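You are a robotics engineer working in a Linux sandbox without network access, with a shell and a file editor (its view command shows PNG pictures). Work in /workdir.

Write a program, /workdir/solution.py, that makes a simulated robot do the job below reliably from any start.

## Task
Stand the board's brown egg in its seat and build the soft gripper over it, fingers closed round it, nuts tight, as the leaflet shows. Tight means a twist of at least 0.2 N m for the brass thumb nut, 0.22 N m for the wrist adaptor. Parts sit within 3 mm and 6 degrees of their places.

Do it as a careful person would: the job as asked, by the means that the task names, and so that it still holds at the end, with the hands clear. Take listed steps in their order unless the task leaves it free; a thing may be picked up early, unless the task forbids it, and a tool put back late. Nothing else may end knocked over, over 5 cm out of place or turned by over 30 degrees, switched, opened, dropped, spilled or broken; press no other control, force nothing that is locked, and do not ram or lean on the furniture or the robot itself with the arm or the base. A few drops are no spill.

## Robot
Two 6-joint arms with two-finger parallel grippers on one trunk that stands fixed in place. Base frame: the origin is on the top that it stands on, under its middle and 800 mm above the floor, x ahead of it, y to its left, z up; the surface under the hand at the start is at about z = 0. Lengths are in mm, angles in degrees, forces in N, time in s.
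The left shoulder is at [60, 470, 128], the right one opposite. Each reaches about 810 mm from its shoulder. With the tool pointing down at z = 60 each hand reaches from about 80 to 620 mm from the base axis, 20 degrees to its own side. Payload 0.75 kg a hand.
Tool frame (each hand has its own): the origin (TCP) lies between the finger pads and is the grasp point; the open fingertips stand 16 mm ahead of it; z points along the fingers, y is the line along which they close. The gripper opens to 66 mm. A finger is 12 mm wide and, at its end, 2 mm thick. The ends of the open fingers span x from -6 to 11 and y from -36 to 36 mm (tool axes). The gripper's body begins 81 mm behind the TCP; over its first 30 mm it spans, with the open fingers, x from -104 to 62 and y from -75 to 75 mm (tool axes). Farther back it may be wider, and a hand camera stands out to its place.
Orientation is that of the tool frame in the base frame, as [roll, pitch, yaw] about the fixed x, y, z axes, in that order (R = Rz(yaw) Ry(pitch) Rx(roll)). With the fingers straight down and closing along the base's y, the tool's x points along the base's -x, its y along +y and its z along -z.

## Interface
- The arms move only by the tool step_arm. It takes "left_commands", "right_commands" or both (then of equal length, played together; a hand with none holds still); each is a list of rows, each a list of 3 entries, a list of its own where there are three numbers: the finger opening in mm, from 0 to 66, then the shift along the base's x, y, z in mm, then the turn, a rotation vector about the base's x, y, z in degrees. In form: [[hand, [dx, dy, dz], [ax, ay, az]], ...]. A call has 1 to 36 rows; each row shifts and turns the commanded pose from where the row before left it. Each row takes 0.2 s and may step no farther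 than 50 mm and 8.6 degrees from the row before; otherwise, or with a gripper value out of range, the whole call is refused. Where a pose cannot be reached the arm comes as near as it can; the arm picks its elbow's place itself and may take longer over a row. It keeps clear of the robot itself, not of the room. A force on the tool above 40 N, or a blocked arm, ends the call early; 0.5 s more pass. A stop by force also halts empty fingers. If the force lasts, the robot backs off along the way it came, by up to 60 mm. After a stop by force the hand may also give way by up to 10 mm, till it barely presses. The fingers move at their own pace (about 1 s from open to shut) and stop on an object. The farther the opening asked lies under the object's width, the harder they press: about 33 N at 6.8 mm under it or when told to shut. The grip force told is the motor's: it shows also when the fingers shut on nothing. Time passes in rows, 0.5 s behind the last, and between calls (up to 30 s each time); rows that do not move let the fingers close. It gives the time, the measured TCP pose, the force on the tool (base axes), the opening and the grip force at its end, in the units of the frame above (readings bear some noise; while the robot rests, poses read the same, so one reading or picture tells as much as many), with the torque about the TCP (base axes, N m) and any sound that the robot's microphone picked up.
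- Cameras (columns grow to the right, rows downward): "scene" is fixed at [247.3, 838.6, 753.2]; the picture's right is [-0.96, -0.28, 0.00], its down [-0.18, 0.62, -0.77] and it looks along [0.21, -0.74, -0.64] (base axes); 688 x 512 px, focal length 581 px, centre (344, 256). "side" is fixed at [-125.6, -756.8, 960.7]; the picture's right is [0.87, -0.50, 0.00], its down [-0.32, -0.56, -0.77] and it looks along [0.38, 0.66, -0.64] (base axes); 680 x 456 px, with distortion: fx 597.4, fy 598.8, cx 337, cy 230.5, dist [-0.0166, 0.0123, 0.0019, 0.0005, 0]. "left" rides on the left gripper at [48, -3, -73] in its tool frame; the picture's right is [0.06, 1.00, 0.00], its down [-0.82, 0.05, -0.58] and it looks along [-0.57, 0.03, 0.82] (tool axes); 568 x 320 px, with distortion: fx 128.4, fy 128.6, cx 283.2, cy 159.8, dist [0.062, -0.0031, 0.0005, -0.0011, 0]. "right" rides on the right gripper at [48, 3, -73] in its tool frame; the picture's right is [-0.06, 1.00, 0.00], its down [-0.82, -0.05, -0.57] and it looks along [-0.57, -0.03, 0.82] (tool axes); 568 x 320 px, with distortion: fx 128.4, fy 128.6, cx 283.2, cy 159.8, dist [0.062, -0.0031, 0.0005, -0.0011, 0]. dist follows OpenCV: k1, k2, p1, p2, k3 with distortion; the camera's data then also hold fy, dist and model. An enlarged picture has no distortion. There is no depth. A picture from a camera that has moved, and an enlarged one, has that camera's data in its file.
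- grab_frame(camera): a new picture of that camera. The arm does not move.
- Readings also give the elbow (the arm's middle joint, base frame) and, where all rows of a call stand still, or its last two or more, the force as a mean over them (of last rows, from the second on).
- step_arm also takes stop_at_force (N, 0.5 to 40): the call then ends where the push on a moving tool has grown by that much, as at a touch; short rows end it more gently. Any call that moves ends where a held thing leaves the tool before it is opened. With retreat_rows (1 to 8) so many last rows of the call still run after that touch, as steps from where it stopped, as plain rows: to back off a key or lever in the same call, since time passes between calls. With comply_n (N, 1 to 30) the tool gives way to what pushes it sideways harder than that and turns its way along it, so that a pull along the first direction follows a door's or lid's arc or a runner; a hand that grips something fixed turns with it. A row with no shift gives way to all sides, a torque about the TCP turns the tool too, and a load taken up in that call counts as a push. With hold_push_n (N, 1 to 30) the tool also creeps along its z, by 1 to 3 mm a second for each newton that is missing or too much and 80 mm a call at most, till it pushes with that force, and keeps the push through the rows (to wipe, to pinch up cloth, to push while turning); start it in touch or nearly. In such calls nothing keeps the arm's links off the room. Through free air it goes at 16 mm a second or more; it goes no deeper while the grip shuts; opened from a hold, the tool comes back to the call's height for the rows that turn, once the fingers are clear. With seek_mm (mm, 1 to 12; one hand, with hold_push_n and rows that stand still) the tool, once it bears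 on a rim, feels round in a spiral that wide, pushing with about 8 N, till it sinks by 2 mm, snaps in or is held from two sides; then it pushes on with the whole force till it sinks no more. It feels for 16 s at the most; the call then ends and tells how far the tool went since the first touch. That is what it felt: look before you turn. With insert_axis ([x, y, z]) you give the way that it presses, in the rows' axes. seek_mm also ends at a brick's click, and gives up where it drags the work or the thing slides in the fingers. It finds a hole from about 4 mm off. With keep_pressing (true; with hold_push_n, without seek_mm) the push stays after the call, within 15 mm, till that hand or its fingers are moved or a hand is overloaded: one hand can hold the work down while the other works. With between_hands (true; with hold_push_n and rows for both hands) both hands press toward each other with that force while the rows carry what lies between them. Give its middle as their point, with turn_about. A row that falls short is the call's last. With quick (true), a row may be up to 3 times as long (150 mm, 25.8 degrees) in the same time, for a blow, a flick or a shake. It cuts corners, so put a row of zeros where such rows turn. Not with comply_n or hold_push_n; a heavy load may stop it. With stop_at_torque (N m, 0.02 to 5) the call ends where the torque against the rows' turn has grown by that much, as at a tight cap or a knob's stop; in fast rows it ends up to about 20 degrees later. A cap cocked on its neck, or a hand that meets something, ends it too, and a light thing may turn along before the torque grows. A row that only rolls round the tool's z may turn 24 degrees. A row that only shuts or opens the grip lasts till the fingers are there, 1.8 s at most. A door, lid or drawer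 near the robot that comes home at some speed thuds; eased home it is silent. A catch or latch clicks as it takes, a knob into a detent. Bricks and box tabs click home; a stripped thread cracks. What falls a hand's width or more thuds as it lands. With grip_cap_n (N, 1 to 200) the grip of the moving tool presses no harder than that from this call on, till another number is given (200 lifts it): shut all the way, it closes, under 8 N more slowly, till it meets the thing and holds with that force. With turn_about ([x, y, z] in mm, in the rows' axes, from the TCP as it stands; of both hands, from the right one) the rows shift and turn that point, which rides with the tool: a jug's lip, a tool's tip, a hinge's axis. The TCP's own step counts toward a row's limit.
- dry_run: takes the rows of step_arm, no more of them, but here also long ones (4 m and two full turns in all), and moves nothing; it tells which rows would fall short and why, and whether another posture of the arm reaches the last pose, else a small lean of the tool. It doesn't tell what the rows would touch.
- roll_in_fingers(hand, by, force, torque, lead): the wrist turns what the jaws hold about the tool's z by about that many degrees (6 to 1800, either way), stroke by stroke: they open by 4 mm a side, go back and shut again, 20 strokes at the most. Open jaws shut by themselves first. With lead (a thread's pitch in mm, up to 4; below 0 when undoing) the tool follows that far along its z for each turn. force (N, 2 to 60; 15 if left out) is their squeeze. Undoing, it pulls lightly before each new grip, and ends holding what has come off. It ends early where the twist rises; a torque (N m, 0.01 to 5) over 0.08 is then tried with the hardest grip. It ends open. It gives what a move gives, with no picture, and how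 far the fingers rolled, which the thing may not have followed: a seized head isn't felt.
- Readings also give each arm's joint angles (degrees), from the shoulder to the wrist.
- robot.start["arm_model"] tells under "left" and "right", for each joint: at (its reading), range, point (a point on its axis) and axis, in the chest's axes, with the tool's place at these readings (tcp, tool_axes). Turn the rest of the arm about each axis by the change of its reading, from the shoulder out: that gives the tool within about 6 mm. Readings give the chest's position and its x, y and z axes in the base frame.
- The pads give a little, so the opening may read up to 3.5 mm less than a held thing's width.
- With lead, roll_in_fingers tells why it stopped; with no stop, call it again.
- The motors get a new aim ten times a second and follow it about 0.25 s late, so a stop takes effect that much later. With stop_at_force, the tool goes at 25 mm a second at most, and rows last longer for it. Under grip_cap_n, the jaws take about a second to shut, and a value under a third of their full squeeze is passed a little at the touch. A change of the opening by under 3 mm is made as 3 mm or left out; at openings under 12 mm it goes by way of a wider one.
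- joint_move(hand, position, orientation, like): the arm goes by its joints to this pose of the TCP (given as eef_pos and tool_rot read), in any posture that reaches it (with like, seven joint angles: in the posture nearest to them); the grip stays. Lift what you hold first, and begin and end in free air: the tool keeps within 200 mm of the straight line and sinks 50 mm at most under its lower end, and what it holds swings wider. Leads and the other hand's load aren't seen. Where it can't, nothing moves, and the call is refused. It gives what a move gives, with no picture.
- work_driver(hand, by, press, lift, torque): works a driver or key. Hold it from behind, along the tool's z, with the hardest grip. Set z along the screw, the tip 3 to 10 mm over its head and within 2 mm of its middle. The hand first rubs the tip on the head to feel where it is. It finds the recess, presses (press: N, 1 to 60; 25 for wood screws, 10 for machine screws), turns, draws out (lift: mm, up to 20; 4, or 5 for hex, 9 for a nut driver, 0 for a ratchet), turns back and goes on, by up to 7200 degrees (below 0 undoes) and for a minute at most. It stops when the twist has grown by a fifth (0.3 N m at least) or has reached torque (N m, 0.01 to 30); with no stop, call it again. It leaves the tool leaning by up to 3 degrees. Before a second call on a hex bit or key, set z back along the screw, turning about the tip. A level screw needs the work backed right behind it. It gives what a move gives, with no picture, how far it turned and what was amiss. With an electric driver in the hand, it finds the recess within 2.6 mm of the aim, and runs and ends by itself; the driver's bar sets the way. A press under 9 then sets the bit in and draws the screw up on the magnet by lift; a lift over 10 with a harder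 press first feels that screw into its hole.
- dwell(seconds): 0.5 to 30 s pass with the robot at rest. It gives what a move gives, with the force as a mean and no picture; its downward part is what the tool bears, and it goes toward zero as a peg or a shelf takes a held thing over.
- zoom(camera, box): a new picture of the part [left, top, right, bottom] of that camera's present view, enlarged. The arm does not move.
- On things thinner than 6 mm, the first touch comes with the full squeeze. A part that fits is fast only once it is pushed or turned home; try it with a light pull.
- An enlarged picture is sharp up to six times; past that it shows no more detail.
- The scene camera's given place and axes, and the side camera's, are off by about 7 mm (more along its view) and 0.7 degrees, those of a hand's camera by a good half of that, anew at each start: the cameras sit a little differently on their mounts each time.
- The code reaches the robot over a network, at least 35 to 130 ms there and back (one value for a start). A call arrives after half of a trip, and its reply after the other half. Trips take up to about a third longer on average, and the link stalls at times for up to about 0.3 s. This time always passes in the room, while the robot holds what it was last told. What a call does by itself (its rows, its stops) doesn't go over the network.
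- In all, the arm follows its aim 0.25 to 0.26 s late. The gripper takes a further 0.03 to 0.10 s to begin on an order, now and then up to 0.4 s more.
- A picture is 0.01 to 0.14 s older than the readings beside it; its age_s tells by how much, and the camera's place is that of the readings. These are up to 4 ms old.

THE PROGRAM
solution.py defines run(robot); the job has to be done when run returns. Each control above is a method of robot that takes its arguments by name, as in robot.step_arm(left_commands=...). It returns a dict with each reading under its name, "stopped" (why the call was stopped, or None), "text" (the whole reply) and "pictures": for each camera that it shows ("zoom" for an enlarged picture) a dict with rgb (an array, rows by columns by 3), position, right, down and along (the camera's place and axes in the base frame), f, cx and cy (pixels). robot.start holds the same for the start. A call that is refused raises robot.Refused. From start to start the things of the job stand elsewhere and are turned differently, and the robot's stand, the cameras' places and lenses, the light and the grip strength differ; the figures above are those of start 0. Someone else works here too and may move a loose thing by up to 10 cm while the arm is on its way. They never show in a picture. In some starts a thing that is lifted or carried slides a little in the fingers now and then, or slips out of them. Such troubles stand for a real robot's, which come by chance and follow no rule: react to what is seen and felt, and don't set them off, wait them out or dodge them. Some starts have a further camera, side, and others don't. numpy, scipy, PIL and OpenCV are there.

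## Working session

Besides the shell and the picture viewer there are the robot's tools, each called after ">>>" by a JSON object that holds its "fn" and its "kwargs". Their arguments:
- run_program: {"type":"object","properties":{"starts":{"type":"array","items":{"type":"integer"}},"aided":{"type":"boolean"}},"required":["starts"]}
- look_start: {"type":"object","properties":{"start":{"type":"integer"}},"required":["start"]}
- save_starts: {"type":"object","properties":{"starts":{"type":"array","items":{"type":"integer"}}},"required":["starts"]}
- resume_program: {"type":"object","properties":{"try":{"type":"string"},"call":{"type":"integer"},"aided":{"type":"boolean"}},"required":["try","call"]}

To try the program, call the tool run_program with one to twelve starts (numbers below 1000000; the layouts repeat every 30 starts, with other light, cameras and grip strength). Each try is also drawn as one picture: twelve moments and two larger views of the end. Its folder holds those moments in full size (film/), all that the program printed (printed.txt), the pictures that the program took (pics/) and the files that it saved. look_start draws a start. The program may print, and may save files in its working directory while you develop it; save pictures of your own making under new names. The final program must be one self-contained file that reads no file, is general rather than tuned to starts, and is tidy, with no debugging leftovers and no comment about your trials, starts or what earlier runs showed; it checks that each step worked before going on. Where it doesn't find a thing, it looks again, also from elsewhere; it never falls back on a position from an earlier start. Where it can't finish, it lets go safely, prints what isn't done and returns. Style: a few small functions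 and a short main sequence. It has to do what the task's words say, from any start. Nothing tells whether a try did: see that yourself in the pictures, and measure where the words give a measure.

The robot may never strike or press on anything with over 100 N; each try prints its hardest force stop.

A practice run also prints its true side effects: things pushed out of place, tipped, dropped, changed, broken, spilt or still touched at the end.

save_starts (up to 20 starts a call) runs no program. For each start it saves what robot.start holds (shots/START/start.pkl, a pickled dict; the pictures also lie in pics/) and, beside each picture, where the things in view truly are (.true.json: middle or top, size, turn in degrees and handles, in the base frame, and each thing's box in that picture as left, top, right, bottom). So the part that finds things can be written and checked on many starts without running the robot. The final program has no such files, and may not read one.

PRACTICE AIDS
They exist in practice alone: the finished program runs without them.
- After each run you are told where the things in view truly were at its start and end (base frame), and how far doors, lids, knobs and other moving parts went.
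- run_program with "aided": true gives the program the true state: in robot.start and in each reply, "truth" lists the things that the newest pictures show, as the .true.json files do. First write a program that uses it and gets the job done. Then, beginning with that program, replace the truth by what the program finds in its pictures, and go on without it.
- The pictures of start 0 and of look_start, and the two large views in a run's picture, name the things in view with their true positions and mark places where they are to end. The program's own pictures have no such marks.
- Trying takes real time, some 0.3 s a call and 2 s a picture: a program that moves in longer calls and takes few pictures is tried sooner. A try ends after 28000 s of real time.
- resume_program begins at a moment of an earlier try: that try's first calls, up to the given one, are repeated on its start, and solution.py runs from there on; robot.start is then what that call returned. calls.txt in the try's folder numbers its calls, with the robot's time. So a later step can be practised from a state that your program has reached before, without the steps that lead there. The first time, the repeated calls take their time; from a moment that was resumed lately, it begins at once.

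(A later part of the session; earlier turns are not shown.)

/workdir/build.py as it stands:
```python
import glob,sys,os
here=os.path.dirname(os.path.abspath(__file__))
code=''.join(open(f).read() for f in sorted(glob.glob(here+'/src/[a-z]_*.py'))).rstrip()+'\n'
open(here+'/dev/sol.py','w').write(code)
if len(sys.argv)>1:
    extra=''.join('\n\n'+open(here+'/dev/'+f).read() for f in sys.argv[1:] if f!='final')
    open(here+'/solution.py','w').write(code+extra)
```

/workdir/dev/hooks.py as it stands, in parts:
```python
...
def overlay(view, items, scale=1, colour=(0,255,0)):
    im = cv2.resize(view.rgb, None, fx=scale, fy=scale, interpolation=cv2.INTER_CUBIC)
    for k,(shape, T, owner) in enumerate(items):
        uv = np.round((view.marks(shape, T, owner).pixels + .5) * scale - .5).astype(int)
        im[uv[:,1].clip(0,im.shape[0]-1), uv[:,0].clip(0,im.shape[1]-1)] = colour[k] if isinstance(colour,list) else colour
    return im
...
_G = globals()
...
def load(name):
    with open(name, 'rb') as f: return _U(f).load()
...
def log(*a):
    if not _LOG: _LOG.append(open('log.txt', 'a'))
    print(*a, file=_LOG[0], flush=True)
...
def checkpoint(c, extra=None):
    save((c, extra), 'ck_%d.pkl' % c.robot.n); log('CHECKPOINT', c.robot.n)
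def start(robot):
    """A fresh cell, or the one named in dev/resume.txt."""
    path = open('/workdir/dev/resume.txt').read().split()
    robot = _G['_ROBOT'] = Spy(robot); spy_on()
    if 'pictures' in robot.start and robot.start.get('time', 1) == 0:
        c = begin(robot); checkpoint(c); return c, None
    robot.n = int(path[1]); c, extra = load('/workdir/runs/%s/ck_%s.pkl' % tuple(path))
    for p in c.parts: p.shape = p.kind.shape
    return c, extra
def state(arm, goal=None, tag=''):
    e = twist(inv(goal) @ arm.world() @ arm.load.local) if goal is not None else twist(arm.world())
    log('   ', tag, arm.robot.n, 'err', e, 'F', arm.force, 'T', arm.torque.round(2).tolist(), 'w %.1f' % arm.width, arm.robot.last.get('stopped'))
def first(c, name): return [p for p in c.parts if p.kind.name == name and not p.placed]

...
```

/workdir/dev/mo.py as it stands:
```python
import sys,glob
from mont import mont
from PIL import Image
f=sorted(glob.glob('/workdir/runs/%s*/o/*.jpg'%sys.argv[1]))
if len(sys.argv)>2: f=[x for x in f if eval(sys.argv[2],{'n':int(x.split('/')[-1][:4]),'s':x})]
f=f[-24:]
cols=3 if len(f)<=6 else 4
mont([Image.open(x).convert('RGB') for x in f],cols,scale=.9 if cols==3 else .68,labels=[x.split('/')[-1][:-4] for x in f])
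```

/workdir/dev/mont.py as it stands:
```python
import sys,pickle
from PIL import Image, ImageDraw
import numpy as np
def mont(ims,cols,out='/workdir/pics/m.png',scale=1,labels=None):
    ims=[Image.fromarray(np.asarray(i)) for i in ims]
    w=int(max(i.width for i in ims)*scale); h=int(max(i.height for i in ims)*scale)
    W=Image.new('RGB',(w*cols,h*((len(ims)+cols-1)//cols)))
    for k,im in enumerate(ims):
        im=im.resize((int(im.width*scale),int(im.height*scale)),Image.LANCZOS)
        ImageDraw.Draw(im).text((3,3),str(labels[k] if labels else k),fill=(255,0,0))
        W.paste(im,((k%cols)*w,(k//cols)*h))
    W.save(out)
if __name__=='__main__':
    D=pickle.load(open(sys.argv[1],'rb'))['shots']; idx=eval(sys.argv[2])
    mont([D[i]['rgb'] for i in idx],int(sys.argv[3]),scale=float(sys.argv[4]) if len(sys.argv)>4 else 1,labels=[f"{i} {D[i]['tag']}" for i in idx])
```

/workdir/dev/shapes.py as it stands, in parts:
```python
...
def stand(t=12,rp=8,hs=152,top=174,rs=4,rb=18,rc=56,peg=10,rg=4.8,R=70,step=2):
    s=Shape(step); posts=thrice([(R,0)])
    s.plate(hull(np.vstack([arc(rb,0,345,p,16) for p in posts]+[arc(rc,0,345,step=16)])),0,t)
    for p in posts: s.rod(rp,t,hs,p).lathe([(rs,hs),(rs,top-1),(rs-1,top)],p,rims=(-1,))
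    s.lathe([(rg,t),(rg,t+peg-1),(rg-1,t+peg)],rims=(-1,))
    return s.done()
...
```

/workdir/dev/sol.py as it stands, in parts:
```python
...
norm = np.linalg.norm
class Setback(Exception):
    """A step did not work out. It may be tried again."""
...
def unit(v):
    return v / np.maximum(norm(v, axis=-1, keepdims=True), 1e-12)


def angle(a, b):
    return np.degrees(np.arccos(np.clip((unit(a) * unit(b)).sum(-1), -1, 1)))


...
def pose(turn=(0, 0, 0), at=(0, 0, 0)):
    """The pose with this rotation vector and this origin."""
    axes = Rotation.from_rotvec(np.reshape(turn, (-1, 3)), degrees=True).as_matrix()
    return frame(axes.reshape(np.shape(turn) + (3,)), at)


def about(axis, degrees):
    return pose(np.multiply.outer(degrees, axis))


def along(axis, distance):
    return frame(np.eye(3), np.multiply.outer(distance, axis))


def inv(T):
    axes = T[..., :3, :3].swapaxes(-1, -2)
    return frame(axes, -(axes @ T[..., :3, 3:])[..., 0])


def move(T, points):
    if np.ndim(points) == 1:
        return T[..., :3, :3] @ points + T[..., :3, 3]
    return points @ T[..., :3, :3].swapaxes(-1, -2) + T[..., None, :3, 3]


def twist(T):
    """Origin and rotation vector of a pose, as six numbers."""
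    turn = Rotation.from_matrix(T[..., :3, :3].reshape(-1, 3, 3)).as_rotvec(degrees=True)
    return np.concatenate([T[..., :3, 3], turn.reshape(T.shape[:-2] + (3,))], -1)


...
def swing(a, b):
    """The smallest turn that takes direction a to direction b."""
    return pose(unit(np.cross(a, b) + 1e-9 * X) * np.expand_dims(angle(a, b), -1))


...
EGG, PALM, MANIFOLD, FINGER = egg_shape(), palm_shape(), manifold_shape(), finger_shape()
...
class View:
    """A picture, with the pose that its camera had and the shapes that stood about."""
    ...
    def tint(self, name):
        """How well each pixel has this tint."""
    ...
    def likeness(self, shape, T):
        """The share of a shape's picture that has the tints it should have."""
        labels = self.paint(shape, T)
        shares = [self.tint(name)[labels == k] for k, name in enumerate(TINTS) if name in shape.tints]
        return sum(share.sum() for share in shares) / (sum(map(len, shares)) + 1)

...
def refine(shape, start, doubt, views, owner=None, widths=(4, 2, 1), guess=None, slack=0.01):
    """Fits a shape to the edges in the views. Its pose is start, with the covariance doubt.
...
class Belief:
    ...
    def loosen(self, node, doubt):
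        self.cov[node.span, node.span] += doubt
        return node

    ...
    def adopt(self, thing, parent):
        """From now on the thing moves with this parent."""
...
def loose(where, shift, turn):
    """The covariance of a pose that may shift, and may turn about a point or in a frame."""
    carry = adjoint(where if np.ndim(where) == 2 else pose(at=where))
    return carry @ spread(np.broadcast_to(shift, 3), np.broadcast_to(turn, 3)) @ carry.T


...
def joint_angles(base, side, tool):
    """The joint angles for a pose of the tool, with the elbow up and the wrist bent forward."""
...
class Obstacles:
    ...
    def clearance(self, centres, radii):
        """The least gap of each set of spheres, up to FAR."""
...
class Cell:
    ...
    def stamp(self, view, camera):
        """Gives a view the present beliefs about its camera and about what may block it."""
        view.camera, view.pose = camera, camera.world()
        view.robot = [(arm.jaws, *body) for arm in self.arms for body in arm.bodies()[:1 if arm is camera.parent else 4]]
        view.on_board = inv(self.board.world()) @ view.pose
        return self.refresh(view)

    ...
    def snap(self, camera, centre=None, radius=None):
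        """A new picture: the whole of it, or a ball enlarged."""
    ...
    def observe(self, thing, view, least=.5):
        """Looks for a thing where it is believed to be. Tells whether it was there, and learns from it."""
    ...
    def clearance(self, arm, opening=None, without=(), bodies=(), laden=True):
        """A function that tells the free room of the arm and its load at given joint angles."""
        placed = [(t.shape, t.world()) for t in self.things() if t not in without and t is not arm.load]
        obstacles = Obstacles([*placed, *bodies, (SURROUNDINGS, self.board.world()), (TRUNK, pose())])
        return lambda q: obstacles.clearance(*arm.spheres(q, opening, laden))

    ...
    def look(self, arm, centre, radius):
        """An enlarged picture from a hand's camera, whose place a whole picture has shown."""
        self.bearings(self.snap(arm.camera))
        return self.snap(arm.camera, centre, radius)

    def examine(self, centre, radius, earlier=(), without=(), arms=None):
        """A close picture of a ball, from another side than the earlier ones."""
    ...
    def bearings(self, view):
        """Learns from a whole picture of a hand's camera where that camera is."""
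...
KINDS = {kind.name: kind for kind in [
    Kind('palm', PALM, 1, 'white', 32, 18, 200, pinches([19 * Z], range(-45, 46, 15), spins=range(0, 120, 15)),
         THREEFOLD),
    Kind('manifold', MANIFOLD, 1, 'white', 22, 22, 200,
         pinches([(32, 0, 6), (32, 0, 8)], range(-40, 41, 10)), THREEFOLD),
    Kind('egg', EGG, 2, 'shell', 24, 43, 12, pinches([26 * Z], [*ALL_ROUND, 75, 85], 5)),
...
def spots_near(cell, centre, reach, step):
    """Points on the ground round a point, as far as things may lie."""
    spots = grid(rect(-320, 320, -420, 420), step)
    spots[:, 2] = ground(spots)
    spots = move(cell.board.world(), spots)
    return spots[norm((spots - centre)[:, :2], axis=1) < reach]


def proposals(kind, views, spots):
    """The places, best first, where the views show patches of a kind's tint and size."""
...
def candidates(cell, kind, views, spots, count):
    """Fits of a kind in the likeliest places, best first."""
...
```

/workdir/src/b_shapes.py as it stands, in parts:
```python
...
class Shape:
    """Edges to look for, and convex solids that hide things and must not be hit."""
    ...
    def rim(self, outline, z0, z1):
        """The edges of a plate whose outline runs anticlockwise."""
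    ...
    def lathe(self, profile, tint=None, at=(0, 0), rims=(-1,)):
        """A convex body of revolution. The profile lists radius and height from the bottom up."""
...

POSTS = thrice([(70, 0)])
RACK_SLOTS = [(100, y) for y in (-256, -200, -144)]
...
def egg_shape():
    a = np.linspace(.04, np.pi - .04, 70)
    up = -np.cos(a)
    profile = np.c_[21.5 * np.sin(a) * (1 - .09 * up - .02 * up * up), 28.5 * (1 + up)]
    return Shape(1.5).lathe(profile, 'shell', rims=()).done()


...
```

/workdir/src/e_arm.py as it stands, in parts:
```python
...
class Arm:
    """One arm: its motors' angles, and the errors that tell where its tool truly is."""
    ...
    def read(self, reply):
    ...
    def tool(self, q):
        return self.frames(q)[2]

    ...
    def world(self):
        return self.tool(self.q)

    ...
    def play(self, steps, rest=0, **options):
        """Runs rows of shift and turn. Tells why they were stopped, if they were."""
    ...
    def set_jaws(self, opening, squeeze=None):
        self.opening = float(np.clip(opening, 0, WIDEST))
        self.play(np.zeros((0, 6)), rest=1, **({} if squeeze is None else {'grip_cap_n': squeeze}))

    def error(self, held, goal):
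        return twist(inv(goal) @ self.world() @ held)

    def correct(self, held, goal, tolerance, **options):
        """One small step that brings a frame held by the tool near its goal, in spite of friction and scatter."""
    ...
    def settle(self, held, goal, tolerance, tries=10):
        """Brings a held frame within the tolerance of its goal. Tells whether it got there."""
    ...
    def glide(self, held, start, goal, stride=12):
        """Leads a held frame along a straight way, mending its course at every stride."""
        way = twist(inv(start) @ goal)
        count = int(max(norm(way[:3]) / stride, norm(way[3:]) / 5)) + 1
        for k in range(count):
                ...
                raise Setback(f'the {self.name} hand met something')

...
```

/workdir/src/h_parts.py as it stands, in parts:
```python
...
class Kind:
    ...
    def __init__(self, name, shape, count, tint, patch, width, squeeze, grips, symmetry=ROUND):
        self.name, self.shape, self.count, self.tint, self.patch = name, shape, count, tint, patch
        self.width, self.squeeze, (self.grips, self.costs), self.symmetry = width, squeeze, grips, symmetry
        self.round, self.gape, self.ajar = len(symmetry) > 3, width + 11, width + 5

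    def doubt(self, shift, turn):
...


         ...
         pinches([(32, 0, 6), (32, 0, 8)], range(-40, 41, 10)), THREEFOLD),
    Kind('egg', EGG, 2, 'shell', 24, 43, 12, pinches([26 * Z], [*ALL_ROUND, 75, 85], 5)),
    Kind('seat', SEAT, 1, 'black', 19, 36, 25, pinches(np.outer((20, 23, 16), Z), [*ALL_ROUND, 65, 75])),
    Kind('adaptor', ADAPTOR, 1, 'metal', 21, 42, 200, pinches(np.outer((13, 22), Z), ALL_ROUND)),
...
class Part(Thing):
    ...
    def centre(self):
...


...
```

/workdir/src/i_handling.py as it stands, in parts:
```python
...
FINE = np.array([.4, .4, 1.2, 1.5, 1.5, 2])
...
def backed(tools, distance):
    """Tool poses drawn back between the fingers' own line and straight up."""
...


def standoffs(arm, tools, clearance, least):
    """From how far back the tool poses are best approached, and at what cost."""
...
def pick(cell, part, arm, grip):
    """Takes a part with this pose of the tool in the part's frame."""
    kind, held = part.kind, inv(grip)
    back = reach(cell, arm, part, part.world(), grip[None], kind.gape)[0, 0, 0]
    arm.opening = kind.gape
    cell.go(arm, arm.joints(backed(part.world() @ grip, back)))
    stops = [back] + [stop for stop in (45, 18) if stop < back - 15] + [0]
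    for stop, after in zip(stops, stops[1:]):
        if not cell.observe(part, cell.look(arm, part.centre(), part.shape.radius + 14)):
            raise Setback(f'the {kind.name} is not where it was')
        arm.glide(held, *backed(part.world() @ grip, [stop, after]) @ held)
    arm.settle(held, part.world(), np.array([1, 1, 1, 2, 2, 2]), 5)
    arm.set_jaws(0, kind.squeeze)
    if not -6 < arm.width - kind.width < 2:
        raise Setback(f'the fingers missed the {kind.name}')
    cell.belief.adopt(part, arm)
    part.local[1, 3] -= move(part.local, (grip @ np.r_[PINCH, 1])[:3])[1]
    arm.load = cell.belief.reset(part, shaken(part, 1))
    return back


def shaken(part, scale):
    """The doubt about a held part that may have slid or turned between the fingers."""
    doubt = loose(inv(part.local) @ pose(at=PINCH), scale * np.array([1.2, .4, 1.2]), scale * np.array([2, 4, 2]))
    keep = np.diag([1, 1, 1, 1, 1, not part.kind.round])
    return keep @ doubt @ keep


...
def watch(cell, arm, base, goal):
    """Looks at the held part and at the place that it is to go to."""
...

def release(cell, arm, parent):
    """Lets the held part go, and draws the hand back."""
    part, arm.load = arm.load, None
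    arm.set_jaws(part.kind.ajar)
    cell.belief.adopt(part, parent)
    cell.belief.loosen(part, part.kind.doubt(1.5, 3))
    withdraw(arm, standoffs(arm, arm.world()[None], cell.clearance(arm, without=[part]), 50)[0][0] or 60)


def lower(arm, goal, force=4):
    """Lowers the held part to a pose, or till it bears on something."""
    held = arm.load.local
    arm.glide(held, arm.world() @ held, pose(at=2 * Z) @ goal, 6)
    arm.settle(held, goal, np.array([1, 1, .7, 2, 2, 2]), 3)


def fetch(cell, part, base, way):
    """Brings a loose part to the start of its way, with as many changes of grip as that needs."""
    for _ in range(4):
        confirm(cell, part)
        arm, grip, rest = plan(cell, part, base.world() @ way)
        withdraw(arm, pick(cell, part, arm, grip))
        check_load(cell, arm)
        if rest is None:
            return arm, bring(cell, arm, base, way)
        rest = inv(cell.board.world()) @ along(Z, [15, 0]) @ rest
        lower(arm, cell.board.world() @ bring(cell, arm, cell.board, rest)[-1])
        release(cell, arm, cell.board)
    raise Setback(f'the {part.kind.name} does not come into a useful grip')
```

```bash
cd /workdir; python3 - <<'E'
p='src/b_shapes.py'; s=open(p).read()
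s=s.replace('''POSTS = thrice''','''class Squashed(Shape):
    """A soft shape, pressed to a share of its width across a direction."""

    def __init__(self, shape, across, share):
        vars(self).update(vars(shape))
        self.press = np.eye(3) - (1 - share) * np.outer(across, across)

    def outline(self, eye):
        undo = np.linalg.inv(self.press)
        points, normals, lengths = super().outline(undo @ eye)
        return points @ self.press, unit(normals @ undo), lengths


POSTS = thrice''')
open(p,'w').write(s)
p='src/h_parts.py'; s=open(p).read()
s=s.replace("'black', 19, 36, 25,","'black', 19, 36, 10,").replace("'shell', 24, 43, 12,","'shell', 24, 43, 10,")
s=s.replace("        self.round, self.gape,","        self.soft = tint in ('black', 'blue') and squeeze < 20\n        self.round, self.gape,")
open(p,'w').write(s)
p='src/i_handling.py'; s=open(p).read()
s=s.replace('''    cell.belief.adopt(part, arm)
''','''    if kind.soft:
        part.shape = Squashed(kind.shape, grip[:3, 1], min(1, (arm.width + .6) / kind.width))
    cell.belief.adopt(part, arm)
''')
s=s.replace('''    part, arm.load = arm.load, None
''','''    part, arm.load = arm.load, None
    part.shape = part.kind.shape
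''')
s=s.replace("scale * np.array([1.2, .4, 1.2])","scale * np.array([1.2, .2, 1.2])")
s=s.replace('''def fetch(''','''def align(cell, arm, base, way, rounds=3):
    """Looks and corrects till the held part stands exactly at the start of its way."""
    for k in range(rounds):
        if not watch(cell, arm, base, way[-1]):
            cell.bearings(cell.snap(arm.camera))
        if k and abs(arm.error(arm.load.local, base.world() @ way[0]) / FINE).max() < 1.3:
            return
        arm.settle(arm.load.local, base.world() @ way[0], FINE)


def insert(cell, arm, base, way, force, seek=4, short=1.5):
    """Pushes the held part along its way till it is home, feeling for the opening if it bears on a rim."""
    part = arm.load
    for _ in range(3):
        align(cell, arm, base, way)
        start, goal = base.world() @ way[[0, -1]]
        axis = unit(goal[:3, 3] - start[:3, 3])
        for depth in (2, 4, 6):
            arm.correct(part.local, pose(at=depth * axis) @ start, FINE)
        for width in (0, seek):
            arm.press(axis, force, width)
            if (goal[:3, 3] - part.world()[:3, 3]) @ axis < short:
                return
        arm.glide(part.local, part.world(), start, 5)
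    raise Setback(f'the {part.kind.name} does not go home')


def fetch(''')
open(p,'w').write(s)
p='src/e_arm.py'; s=open(p).read()
s=s.replace('''    def error(self''','''    def press(self, axis, force, seek=0, rest=5):
        """Creeps along an axis till the tool pushes with this force. It may feel round for an opening."""
        feel = {'seek_mm': seek} if seek else {}
        return self.play(np.zeros((0, 6)), rest, hold_push_n=force, insert_axis=axis.tolist(), **feel)

    def error(self''')
open(p,'w').write(s)
p='dev/hooks.py'; s=open(p).read()
s=s.replace("    for p in c.parts: p.shape = p.kind.shape\n","    for p in c.parts:\n        if not isinstance(p.shape, Squashed): p.shape = p.kind.shape\n")
s+='''
_press = Arm.press
def _spied_press(s, axis, force, seek=0, *a, **k):
    before, t = s.world(), s.robot.time
    r = _press(s, axis, force, seek, *a, **k); L = s.robot.last
    log('    press', s.robot.n, force, seek, 'went', (s.world() - before)[:3, 3], 'err', twist(inv(_G['GOAL']) @ s.load.world()) if s.load and 'GOAL' in _G else '', 'F', s.force, 'mean', L.get(s.name + '_mean force'), 'w %.1f t %.1f' % (s.width, s.robot.time - t), (r or '')[17:110])
    return r
Arm.press = _spied_press
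_align = align
def align(cell, arm, base, way, *a, **k):
    n = cell.robot.n; _align(cell, arm, base, way, *a, **k); _G['GOAL'] = base.world() @ way[-1]
    log('    align %d-%d' % (n, cell.robot.n), arm.error(arm.load.local, base.world() @ way[0]), 'doubt', np.sqrt(np.diag(cell.belief.doubt(arm.load, base)).clip(0)))
def report(c, part, base, goal):
    e = twist(inv(base.world() @ goal) @ part.world())
    log('  REPORT', part.kind.name, e[:3], 'tilt %.1f' % angle((base.world() @ goal)[:3, 2], part.world()[:3, 2]), 'turn', e[3:], 'doubt', np.sqrt(np.diag(c.belief.doubt(part, base)).clip(0)))
'''
open(p,'w').write(s)
E
cat > dev/r_exp.py <<'E'
VERBOSE = 1
def inspect(c, part, arm, goal):
    views = [c.look(arm, part.centre(), part.shape.radius + 14)]
    c.observe(part, views[0]); report(c, part, c.stand, goal)
    views.append(c.examine(part.centre(), part.shape.radius + 14, views, [part]))
    c.observe(part, views[1]); report(c, part, c.stand, goal)
def run(robot):
    c, _ = start(robot)
    seat = first(c, 'seat')[0]
    arm, way = fetch(c, seat, c.stand, along(Z, [25, 12]))
    insert(c, arm, c.stand, way, 3)
    release(c, arm, c.stand)
    inspect(c, seat, arm, way[-1])
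    seat.placed = True
    checkpoint(c)
    egg = min(first(c, 'egg'), key=lambda p: p.local[1, 3])
    arm, way = fetch(c, egg, c.stand, along(Z, [38, 28]))
    checkpoint(c, (c.arms.index(arm), way))
    align(c, arm, c.stand, way)
    for d in (2, 4, 6): arm.correct(egg.local, c.stand.world() @ along(Z, -d) @ way[0], FINE); state(arm, c.stand.world() @ way[-1])
    arm.press(-Z, 2)
    watch(c, arm, c.stand, way[-1]); state(arm, c.stand.world() @ way[-1])
    release(c, arm, c.stand)
    inspect(c, egg, arm, way[-1])
    egg.placed = True
    checkpoint(c)
    palm = first(c, 'palm')[0]
    arm, way = fetch(c, palm, c.stand, along(Z, [177, 152]))
    checkpoint(c, (c.arms.index(arm), way))
    insert(c, arm, c.stand, way, 3)
    release(c, arm, c.stand)
    inspect(c, palm, arm, way[-1])
    palm.placed = True
    checkpoint(c)
E
echo "025_start16 39" > dev/resume.txt; python3 build.py hooks.py r_exp.py
```

```text
(no output)
```

>>> {"fn": "resume_program", "kwargs": {"try": "025_start16", "call": 39}}

```text
start 16: the program crashed; ended at 146 s after 59 calls; force stops 0; side effects: none; picture: runs/028_start16/film.png
truly, at the start (base frame, mm): egg seat middle [258.0, 254.0, 37.0], turned 134.0 degrees; test egg middle [217.0, 111.0, 51.0], turned -9.0 degrees; gripper palm middle [398.0, 250.0, 52.0], turned -90.0 degrees; bellows finger middle [407.0, -94.0, 109.0], turned 0.0 degrees; seal ring middle [463.0, -95.0, 23.0], turned -53.0 degrees; bellows finger middle [407.0, -150.0, 109.0], turned 0.0 degrees; seal ring middle [154.0, -240.0, 7.0], turned 41.0 degrees; bellows finger middle [407.0, -206.0, 109.0], turned 0.0 degrees; seal ring middle [357.0, -219.0, 28.0], turned -179.0 degrees; air manifold middle [212.0, -110.0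, 29.0], turned -5.0 degrees; brass thumb nut middle [196.0, 343.0, 30.0], turned -177.0 degrees; brass thumb nut middle [445.0, 94.0, 30.0], turned -130.0 degrees; brass thumb nut middle [430.0, -24.0, 30.0], turned -4.0 degrees; wrist adaptor middle [254.0, -203.0, 45.0], turned -31.0 degrees; inlet coupling middle [379.0, 348.0, 31.0], turned -110.0 degrees; trial stand middle [326.0, 50.0, 110.0], turned -90.0 degrees
truly, at the end (base frame, mm): egg seat middle [305.0, 53.0, 53.0], turned 4.0 degrees; test egg middle [217.0, 111.0, 51.0], turned -9.0 degrees; gripper palm middle [398.0, 250.0, 52.0], turned -90.0 degrees; bellows finger middle [406.0, -94.0, 109.0], turned 0.0 degrees; seal ring middle [466.0, -100.0, 21.0], turned -104.0 degrees; bellows finger middle [406.0, -150.0, 109.0], turned 0.0 degrees; seal ring middle [154.0, -240.0, 7.0], turned 41.0 degrees; bellows finger middle [406.0, -206.0, 109.0], turned 0.0 degrees; seal ring middle [357.0, -219.0, 28.0], turned -179.0 degrees; air manifold middle [212.0, -110.0, 29.0], turned -5.0 degrees; brass thumb nut middle [196.0, 343.0, 30.0], turned -177.0 degrees; brass thumb nut middle [445.0, 94.0, 30.0], turned -130.0 degrees; brass thumb nut middle [430.0, -24.0, 30.0], turned -4.0 degrees; wrist adaptor middle [254.0, -203.0, 45.0], turned -31.0 degrees; inlet coupling middle [350.0, 368.0, 21.0], turned -61.0 degrees; trial stand middle [324.0, 52.0, 110.0], turned -90.0 degrees
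truly, parts that move: air pump switch slides from 0 (shut) to 16 (open) mm: 0 at the start, 0 to 0 on the way, 0 at the end
Traceback (most recent call last):
  File "solution.py", line 1736, in run
    arm, way = fetch(c, egg, c.stand, along(Z, [38, 28]))
               ~~~~~^^^^^^^^^^^^^^^^^^^^^^^^^^^^^^^^^^^^^
  File "solution.py", line 1550, in fetch
    withdraw(arm, pick(cell, part, arm, grip))
                  ~~~~^^^^^^^^^^^^^^^^^^^^^^^
  File "solution.py", line 1664, in g
    try: out = f(*a, **k)
               ~^^^^^^^^^
  File "solution.py", line 1439, in pick
    raise Setback(f'the {kind.name} is not where it was')
SOL.Setback: the egg is not where it was
```

```bash
cd /workdir; grep -v jaws runs/028_start16/log.txt | cut -c1-230
```

```text
   see 46 left seat True score 0.66 seen 286 sur 1 step [-0.6  0.6  0.2 -1.2  0.   0. ] doubt [1.6 1.7 1.5 2.5 2.5 0.1]
confirm seat calls 39-46 t 72 cpu 1.5 [-52.4 203.6  15.6] tilt 3
plan seat calls 46-46 t 72 cpu 0.3 left theta 70 tilt 68 rest None
   see 49 left seat True score 0.76 seen 248 sur 27 step [ 0.2  0.2 -1.4  2.5 -0.3 -0. ] doubt [0.4 0.9 1.1 0.5 0.5 0.1]
   see 54 left seat True score 0.87 seen 125 sur 9 step [-0.1  0.  -0.4  1.   0.2 -0.1] doubt [0.5 0.8 0.5 0.4 0.4 0.1]
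pick seat calls 46-57 t 84 cpu 0.8 back 50 width 33.5 off [-0.7 -0.1 -1.3 -0.4  0.4 -0. ]
   see 61 left seat True score 0.79 seen 133 sur 1 step [ 0.9  0.7  0.1  1.  -0.3  0. ] doubt [1.6 1.1 1.3 2.7 3.7 0.1]
   see 65 left seat True score 0.75 seen 111 sur 1 step [-0.1 -0.  -0.3 -0.   0.4  0. ] doubt [0.8 0.5 0.3 0.8 1.  0. ]
   see 65 left stand True score 0.82 seen 234 sur 1 step [ 0.1 -0.   0.1 -0.1  0.   0. ] doubt [1.5 1.5 0.2 0.1 0.1 0.8]
   see 69 left seat True score 0.76 seen 121 sur 0 step [-0.1 -0.1 -0.1 -0.3  0.4  0. ] doubt [0.7 0.4 0.3 0.7 0.9 0. ]
   see 69 left stand True score 0.82 seen 188 sur 8 step [ 0.   0.   0.4 -0.1  0.1  0.1] doubt [0.2 0.2 0.2 0.1 0.1 0.1]
bring calls 61-71 t 101 cpu 1.8 
   see 72 left seat True score 0.76 seen 127 sur 0 step [ 0.1  0.1  0.1  0.1 -0.   0. ] doubt [0.7 0.4 0.3 0.7 0.9 0. ]
   see 72 left stand True score 0.83 seen 149 sur 1 step [-0.3  0.  -0.1 -0.1  0.  -0.1] doubt [0.5 0.4 0.5 0.1 0.1 0.1]
   see 74 left seat True score 0.77 seen 128 sur 1 step [-0.3 -0.  -0.2  0.2  0.6 -0. ] doubt [0.6 0.4 0.3 0.7 0.9 0. ]
   see 74 left stand True score 0.84 seen 146 sur 1 step [-0.2  0.1 -0.1  0.   0.  -0. ] doubt [0.3 0.3 0.2 0.1 0.1 0.1]
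    align 71-74 [ 0.   0.  -0.1  0.1  0.3 -0.7] doubt [0.6 0.4 0.2 0.4 0.5 0.1]
    press 78 3 0 went [-0.4 -0.5 -4.9] err [ 0.5  0.5  3.6  0.2  0.5 -0.8] F [-1.   1.7  2.2] mean [-2.15, 2.66, 3.56] w 33.0 t 2.0 
    press 79 3 4 went [-1.5  0.3 -5.5] err [ 1.5  0.9 -1.7  2.2  0.1  2.6] F [ 9.7 -8.8  4.3] mean [1.51, 0.11, 5.96] w 32.6 t 17.6 
release calls 79-84 t 128 cpu 0.0 
   see 86 left seat False score 0.85 seen 232 sur 55 step [ 0.4  2.7  9.2  8.8  8.1 -0. ] doubt [1.8 1.7 1.5 3.  3.  0.1]
  REPORT seat [ 2.1 -2.5 -5.5] tilt 1.6 turn [1.6 0.4 2.4] doubt [1.8 1.7 1.5 3.  3.  0.1]
   see 89 left seat True score 0.79 seen 292 sur 26 step [ 0.5  1.8  4.7  8.6  7.6 -0. ] doubt [1.8 1.7 1.5 3.  3.  0.1]
  REPORT seat [ 2.6 -0.8 -0.8] tilt 12.6 turn [9.7 8.  2.5] doubt [0.8 0.3 1.  0.5 0.5 0.1]
CHECKPOINT 89
   see 95 left egg True score 0.56 seen 122 sur 2 step [ 1.9  0.8 -1.   1.4 -2.   0. ] doubt [2.  2.  1.5 2.5 2.5 0.1]
confirm egg calls 89-95 t 139 cpu 1.6 [-96.3  55.9  25.5] tilt 126
plan egg calls 95-95 t 139 cpu 0.1 left theta 80 tilt 51 rest None
   see 98 left egg False score 0.41 seen 106 sur 19 step [-1.3  1.4  1.3  3.3 -3.5 -0.3] doubt [1.5 1.3 0.7 1.3 1.6 0.2]
pick egg calls 95-98 SETBACK the egg is not where it was
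```

```bash
cd /workdir/dev; python3 mo.py 028 'n>70 and "stand" not in s'; ls ../runs/028_start16/pics | tail -20
```

```text
103_left.json
103_left.png
104_zoom.json
104_zoom.png
107_left.json
107_left.png
108_zoom.json
108_zoom.png
110_left.json
110_left.png
111_zoom.json
111_zoom.png
113_left.json
113_left.png
114_zoom.json
114_zoom.png
117_left.json
117_left.png
118_zoom.json
118_zoom.png
```

View /workdir/pics/m.png

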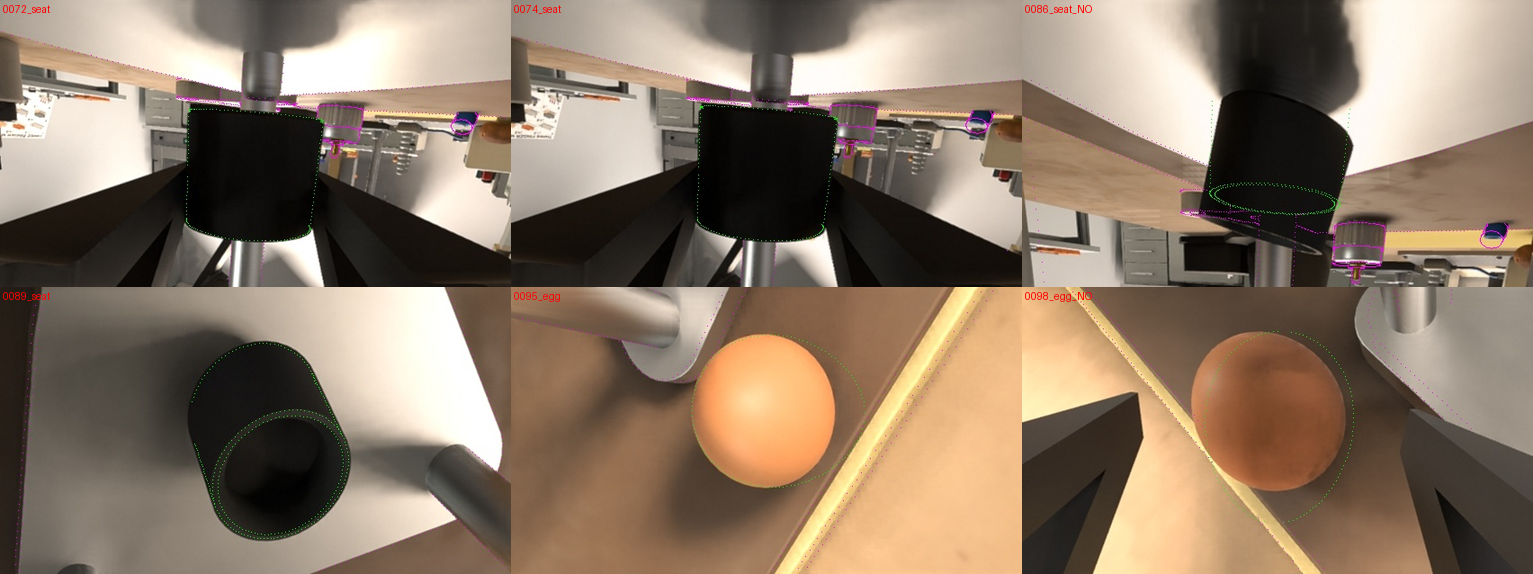

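```bash
cd /workdir; cat runs/028_start16/pics/114_zoom.json | head -c 600; echo; cat >> dev/hooks.py <<'E'
def view_from(c, folder, k):
    import json, glob
    f = glob.glob('/workdir/runs/%s/pics/%03d_*.png' % (folder, k))[0]
    p = json.load(open(f[:-3] + 'json')); p['rgb'] = cv2.imread(f)[..., ::-1].copy(); v = View(p)
    best = None
    for arm in c.arms:
        q = joint_angles(arm.shoulder, arm.side, v.told @ inv(arm.camera.mounts[0]))
        if arm.name in p.get('camera', p.get('of', 'left')): arm.q = q; return c.stamp(v, arm.camera)
E
cat > dev/t26.py <<'E'
from sol import *
exec(open('hooks.py').read())
from mont import mont
c,_=load('../runs/028_start16/ck_98.pkl')
egg=min(first(c,'egg'),key=lambda p:p.local[1,3]); c.parts.remove(egg)
vs=[view_from(c,'028_start16',k) for k in (111,114,118)]
T=pose(at=(216,111,23))
f=refine(EGG,T,loose(EGG.middle,4,5),vs,slack=1.5); print(f.score,f.seen,twist(f.pose),[v.likeness(EGG,f.pose) for v in vs])
ims=[overlay(v,[(EGG,f.pose,None)]) for v in vs]
for e,g,l in candidates(c,KINDS['egg'],vs[:2],spots_near(c,egg.centre(),39,2),2): print(e,g.score,g.seen,l,move(g.pose,EGG.middle),angle(g.pose[:3,2],Z)); ims+=[overlay(v,[(EGG,g.pose,None)]) for v in vs]
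print(list(islice(proposals(KINDS['egg'],vs[:2],spots_near(c,egg.centre(),39,2)),2)))
ims+=[np.dstack([(v.tint('shell')*255).astype(np.uint8)]*3) for v in vs]
mont(ims,3,scale=.8)
E
python3 build.py; cd dev; python3 t26.py
```

```text
{"position": [137.8, 64.6, 244.3], "right": [-0.7855, -0.4259, -0.4492], "down": [-0.6099, 0.6562, 0.4444], "along": [0.1054, 0.6229, -0.7751], "f": 636.2, "cx": 298.3, "cy": 499.9, "age_s": 0.03}
0.861711618737157 74.5744171997023 [217.4 109.   23.5  -0.1  -0.    0. ] [np.float32(0.8787848), np.float32(0.5327758), np.float32(0.8685987)]
2.8338174527218656 0.5965234911066082 149.54379013326957 0.6704188 [213.1 106.9  48. ] 124.1655120916061
0.0736254909935895 0.47488250550369554 35.158423257232606 0.4750688 [193.5  98.8   9.2] 144.45676607629855
[array([217. , 113.3,  47. ]), array([186.9,  91.4,  24. ])]
```

View /workdir/pics/m.png

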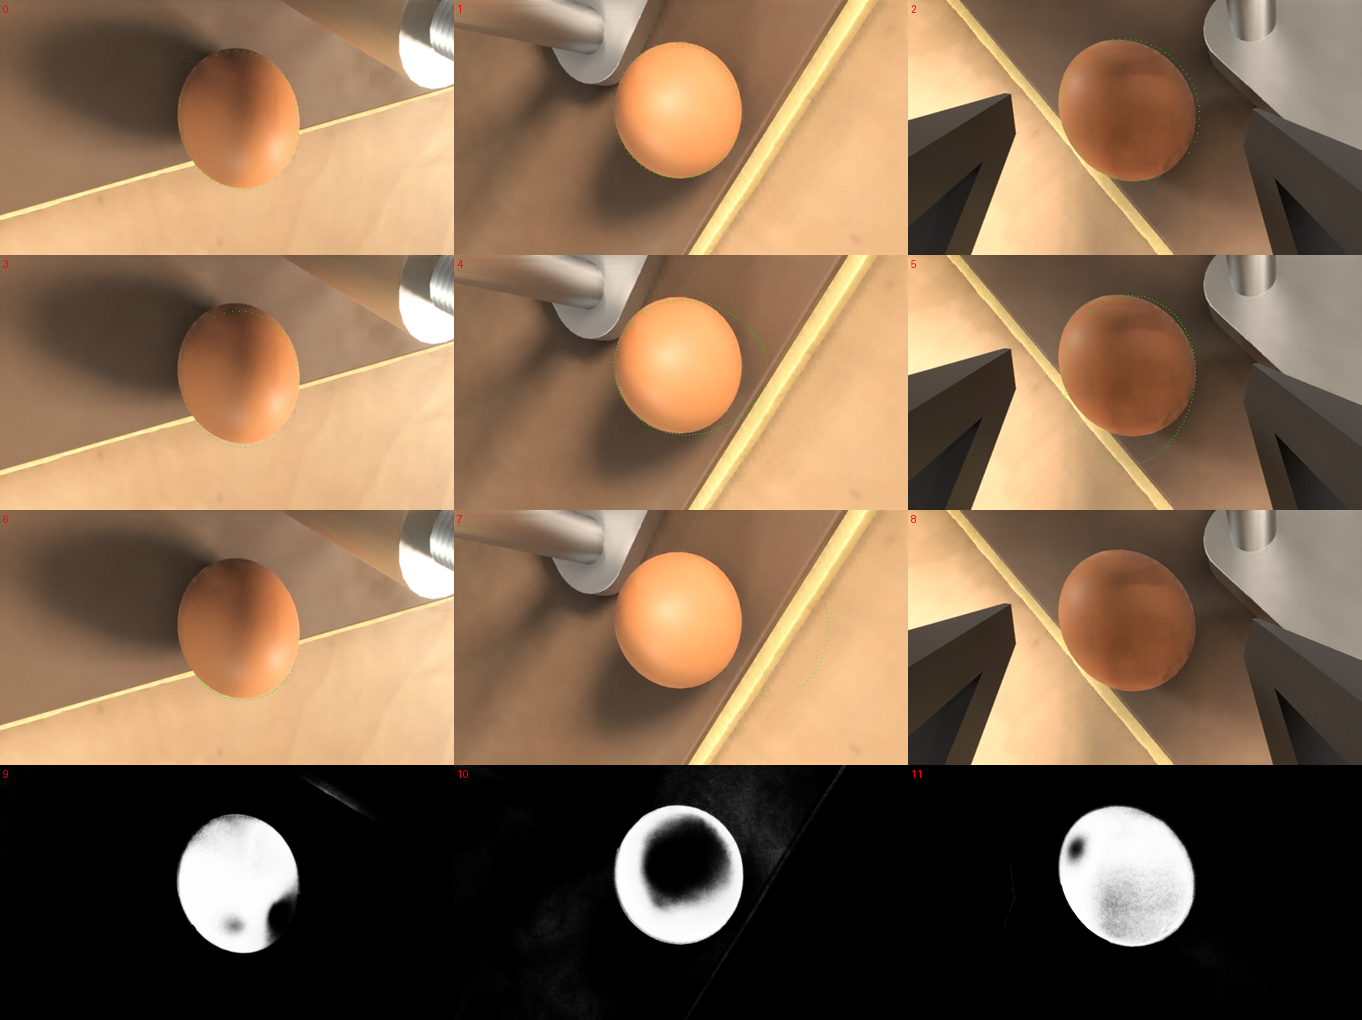

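```bash
cd /workdir; python3 - <<'E'
p='src/b_shapes.py'; s=open(p).read()
s=s.replace('''POSTS = thrice''','''class Ovoid(Shape):
    """One smooth body of revolution, whose contour is traced evenly from any side."""

    def outline(self, eye):
        normals = move(swing(Z, eye - self.middle) @ about(Z, np.arange(0, 360, 2.5)), X)
        for _ in range(3):
            radius, z = (np.interp(normals[:, 2], self.rounds[:, 5], self.rounds[:, k]) for k in (2, 3))
            points = np.c_[radius[:, None] * unit(normals[:, :2]), z]
            normals = unit(np.cross(np.cross(eye - points, normals), eye - points))
        return points, normals, norm(points - np.roll(points, 1, 0), axis=1)


POSTS = thrice''')
s=s.replace("a = np.linspace(.04, np.pi - .04, 70)","a = np.linspace(.01, np.pi - .01, 120)").replace("Shape(1.5).lathe(profile, 'shell'","Ovoid(9).lathe(profile, 'shell'")
open(p,'w').write(s)
p='src/i_handling.py'; s=open(p).read()
a=s.index("def release(");b=s.index("def lower(")
s=s[:a]+'''def release(cell, arm, parent):
    """Lets the held part go, and draws the hand back without brushing it."""
    part, tool, arm.load = arm.load, arm.world(), None
    part.shape = part.kind.shape
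    cell.belief.adopt(part, parent)
    cell.belief.loosen(part, part.kind.doubt(1.5, 3))
    roomy = cell.clearance(arm, part.kind.gape, [part])(arm.q) > 2
    arm.set_jaws(part.kind.gape if roomy else part.kind.ajar)
    arm.glide(pose(), tool, backed(tool, 6), 3.5)
    back = standoffs(arm, tool[None], cell.clearance(arm, without=[part]), 50)[0][0] or 60
    arm.glide(pose(), *backed(tool, [6, back]), 15)


'''+s[b:]
a=s.index("        for width in (0, seek):");b=s.index("        arm.glide(part.local, part.world(), start, 5)")
s=s[:a]+'''        arm.press(axis, force)
        if seek and -arm.error(part.local, start)[:3] @ start[:3, :3].T @ axis > -5.5:
            arm.feel(axis, force, seek)
            arm.press(axis, force)
        if (goal[:3, 3] - part.world()[:3, 3]) @ axis < short:
            return
'''+s[b:]
s=s.replace("if seek and -arm.error(part.local, start)[:3] @ start[:3, :3].T @ axis > -5.5:","if seek and (part.world() - start)[:3, 3] @ axis < 5.5:")
open(p,'w').write(s)
p='src/e_arm.py'; s=open(p).read()
a=s.index("    def press(");b=s.index("    def error(self")
s=s[:a]+'''    def push(self, axis, force, rest, **options):
        return self.play(np.zeros((0, 6)), rest, hold_push_n=force, insert_axis=axis.tolist(), **options)

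    def press(self, axis, force):
        """Creeps along an axis till the tool pushes with this force and gets no farther."""
        for _ in range(6):
            before = self.world()
            if self.push(axis, force, 6) or (self.world() - before)[:3, 3] @ axis < .4:
                break

    def feel(self, axis, force, width):
        """Feels round on a rim for the opening."""
        self.push(axis, force, 2, seek_mm=width)

'''+s[b:]
open(p,'w').write(s)
p='dev/hooks.py'; s=open(p).read()
s=s.replace("_press = Arm.press","_press = Arm.push").replace("Arm.press = _spied_press","Arm.push = _spied_press").replace("def _spied_press(s, axis, force, seek=0, *a, **k):","def _spied_press(s, axis, force, *a, **k):").replace("r = _press(s, axis, force, seek, *a, **k);","r = _press(s, axis, force, *a, **k); seek = k;")
open(p,'w').write(s)
E
python3 build.py hooks.py r_exp.py; cd dev; python3 t26.py
```

```text
0.8473681240710124 393.7525000733094 [218.2 108.4  23.    0.2  -0.3  -0. ] [np.float32(0.8751503), np.float32(0.5325159), np.float32(0.8424332)]
7.864253335388461 0.8358709580574666 259.61881725544475 0.7044145 [218.1 108.4  51.2] 0.5613591293001554
-1.4863477438889545 0.32305180700978553 129.89702686098138 0.49307042 [194.9  99.   11.6] 142.42610497001021
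[array([217. , 113.3,  47. ]), array([186.9,  91.4,  24. ])]
```

>>> {"fn": "resume_program", "kwargs": {"try": "025_start16", "call": 39}}

```text
start 16: the program ran to its end; ended at 237 s after 165 calls; force stops 0; side effects: none; picture: runs/029_start16/film.png
truly, at the start (base frame, mm): egg seat middle [258.0, 254.0, 37.0], turned 134.0 degrees; test egg middle [217.0, 111.0, 51.0], turned -9.0 degrees; gripper palm middle [398.0, 250.0, 52.0], turned -90.0 degrees; bellows finger middle [407.0, -94.0, 109.0], turned 0.0 degrees; seal ring middle [463.0, -95.0, 23.0], turned -53.0 degrees; bellows finger middle [407.0, -150.0, 109.0], turned 0.0 degrees; seal ring middle [154.0, -240.0, 7.0], turned 41.0 degrees; bellows finger middle [407.0, -206.0, 109.0], turned 0.0 degrees; seal ring middle [357.0, -219.0, 28.0], turned -179.0 degrees; air manifold middle [212.0, -110.0, 29.0], turned -5.0 degrees; brass thumb nut middle [196.0, 343.0, 30.0], turned -177.0 degrees; brass thumb nut middle [445.0, 94.0, 30.0], turned -130.0 degrees; brass thumb nut middle [430.0, -24.0, 30.0], turned -4.0 degrees; wrist adaptor middle [254.0, -203.0, 45.0], turned -31.0 degrees; inlet coupling middle [379.0, 348.0, 31.0], turned -110.0 degrees; trial stand middle [326.0, 50.0, 110.0], turned -90.0 degrees
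truly, at the end (base frame, mm): egg seat middle [311.0, 49.0, 49.0], turned -17.0 degrees; test egg middle [311.0, 49.0, 83.0], turned -84.0 degrees; gripper palm middle [304.0, 38.0, 203.0], turned 150.0 degrees; bellows finger middle [407.0, -95.0, 109.0], turned 0.0 degrees; seal ring middle [462.0, -95.0, 23.0], turned -55.0 degrees; bellows finger middle [407.0, -151.0, 109.0], turned 0.0 degrees; seal ring middle [154.0, -240.0, 7.0], turned 41.0 degrees; bellows finger middle [407.0, -207.0, 109.0], turned 0.0 degrees; seal ring middle [357.0, -220.0, 28.0], turned -179.0 degrees; air manifold middle [213.0, -111.0, 29.0], turned -5.0 degrees; brass thumb nut middle [196.0, 342.0, 30.0], turned -177.0 degrees; brass thumb nut middle [445.0, 93.0, 30.0], turned -130.0 degrees; brass thumb nut middle [430.0, -25.0, 30.0], turned -4.0 degrees; wrist adaptor middle [254.0, -204.0, 45.0], turned -31.0 degrees; inlet coupling middle [350.0, 367.0, 21.0], turned -61.0 degrees; trial stand middle [326.0, 49.0, 110.0], turned -90.0 degrees
truly, parts that move: air pump switch slides from 0 (shut) to 16 (open) mm: 0 at the start, 0 to 0 on the way, 0 at the end
```

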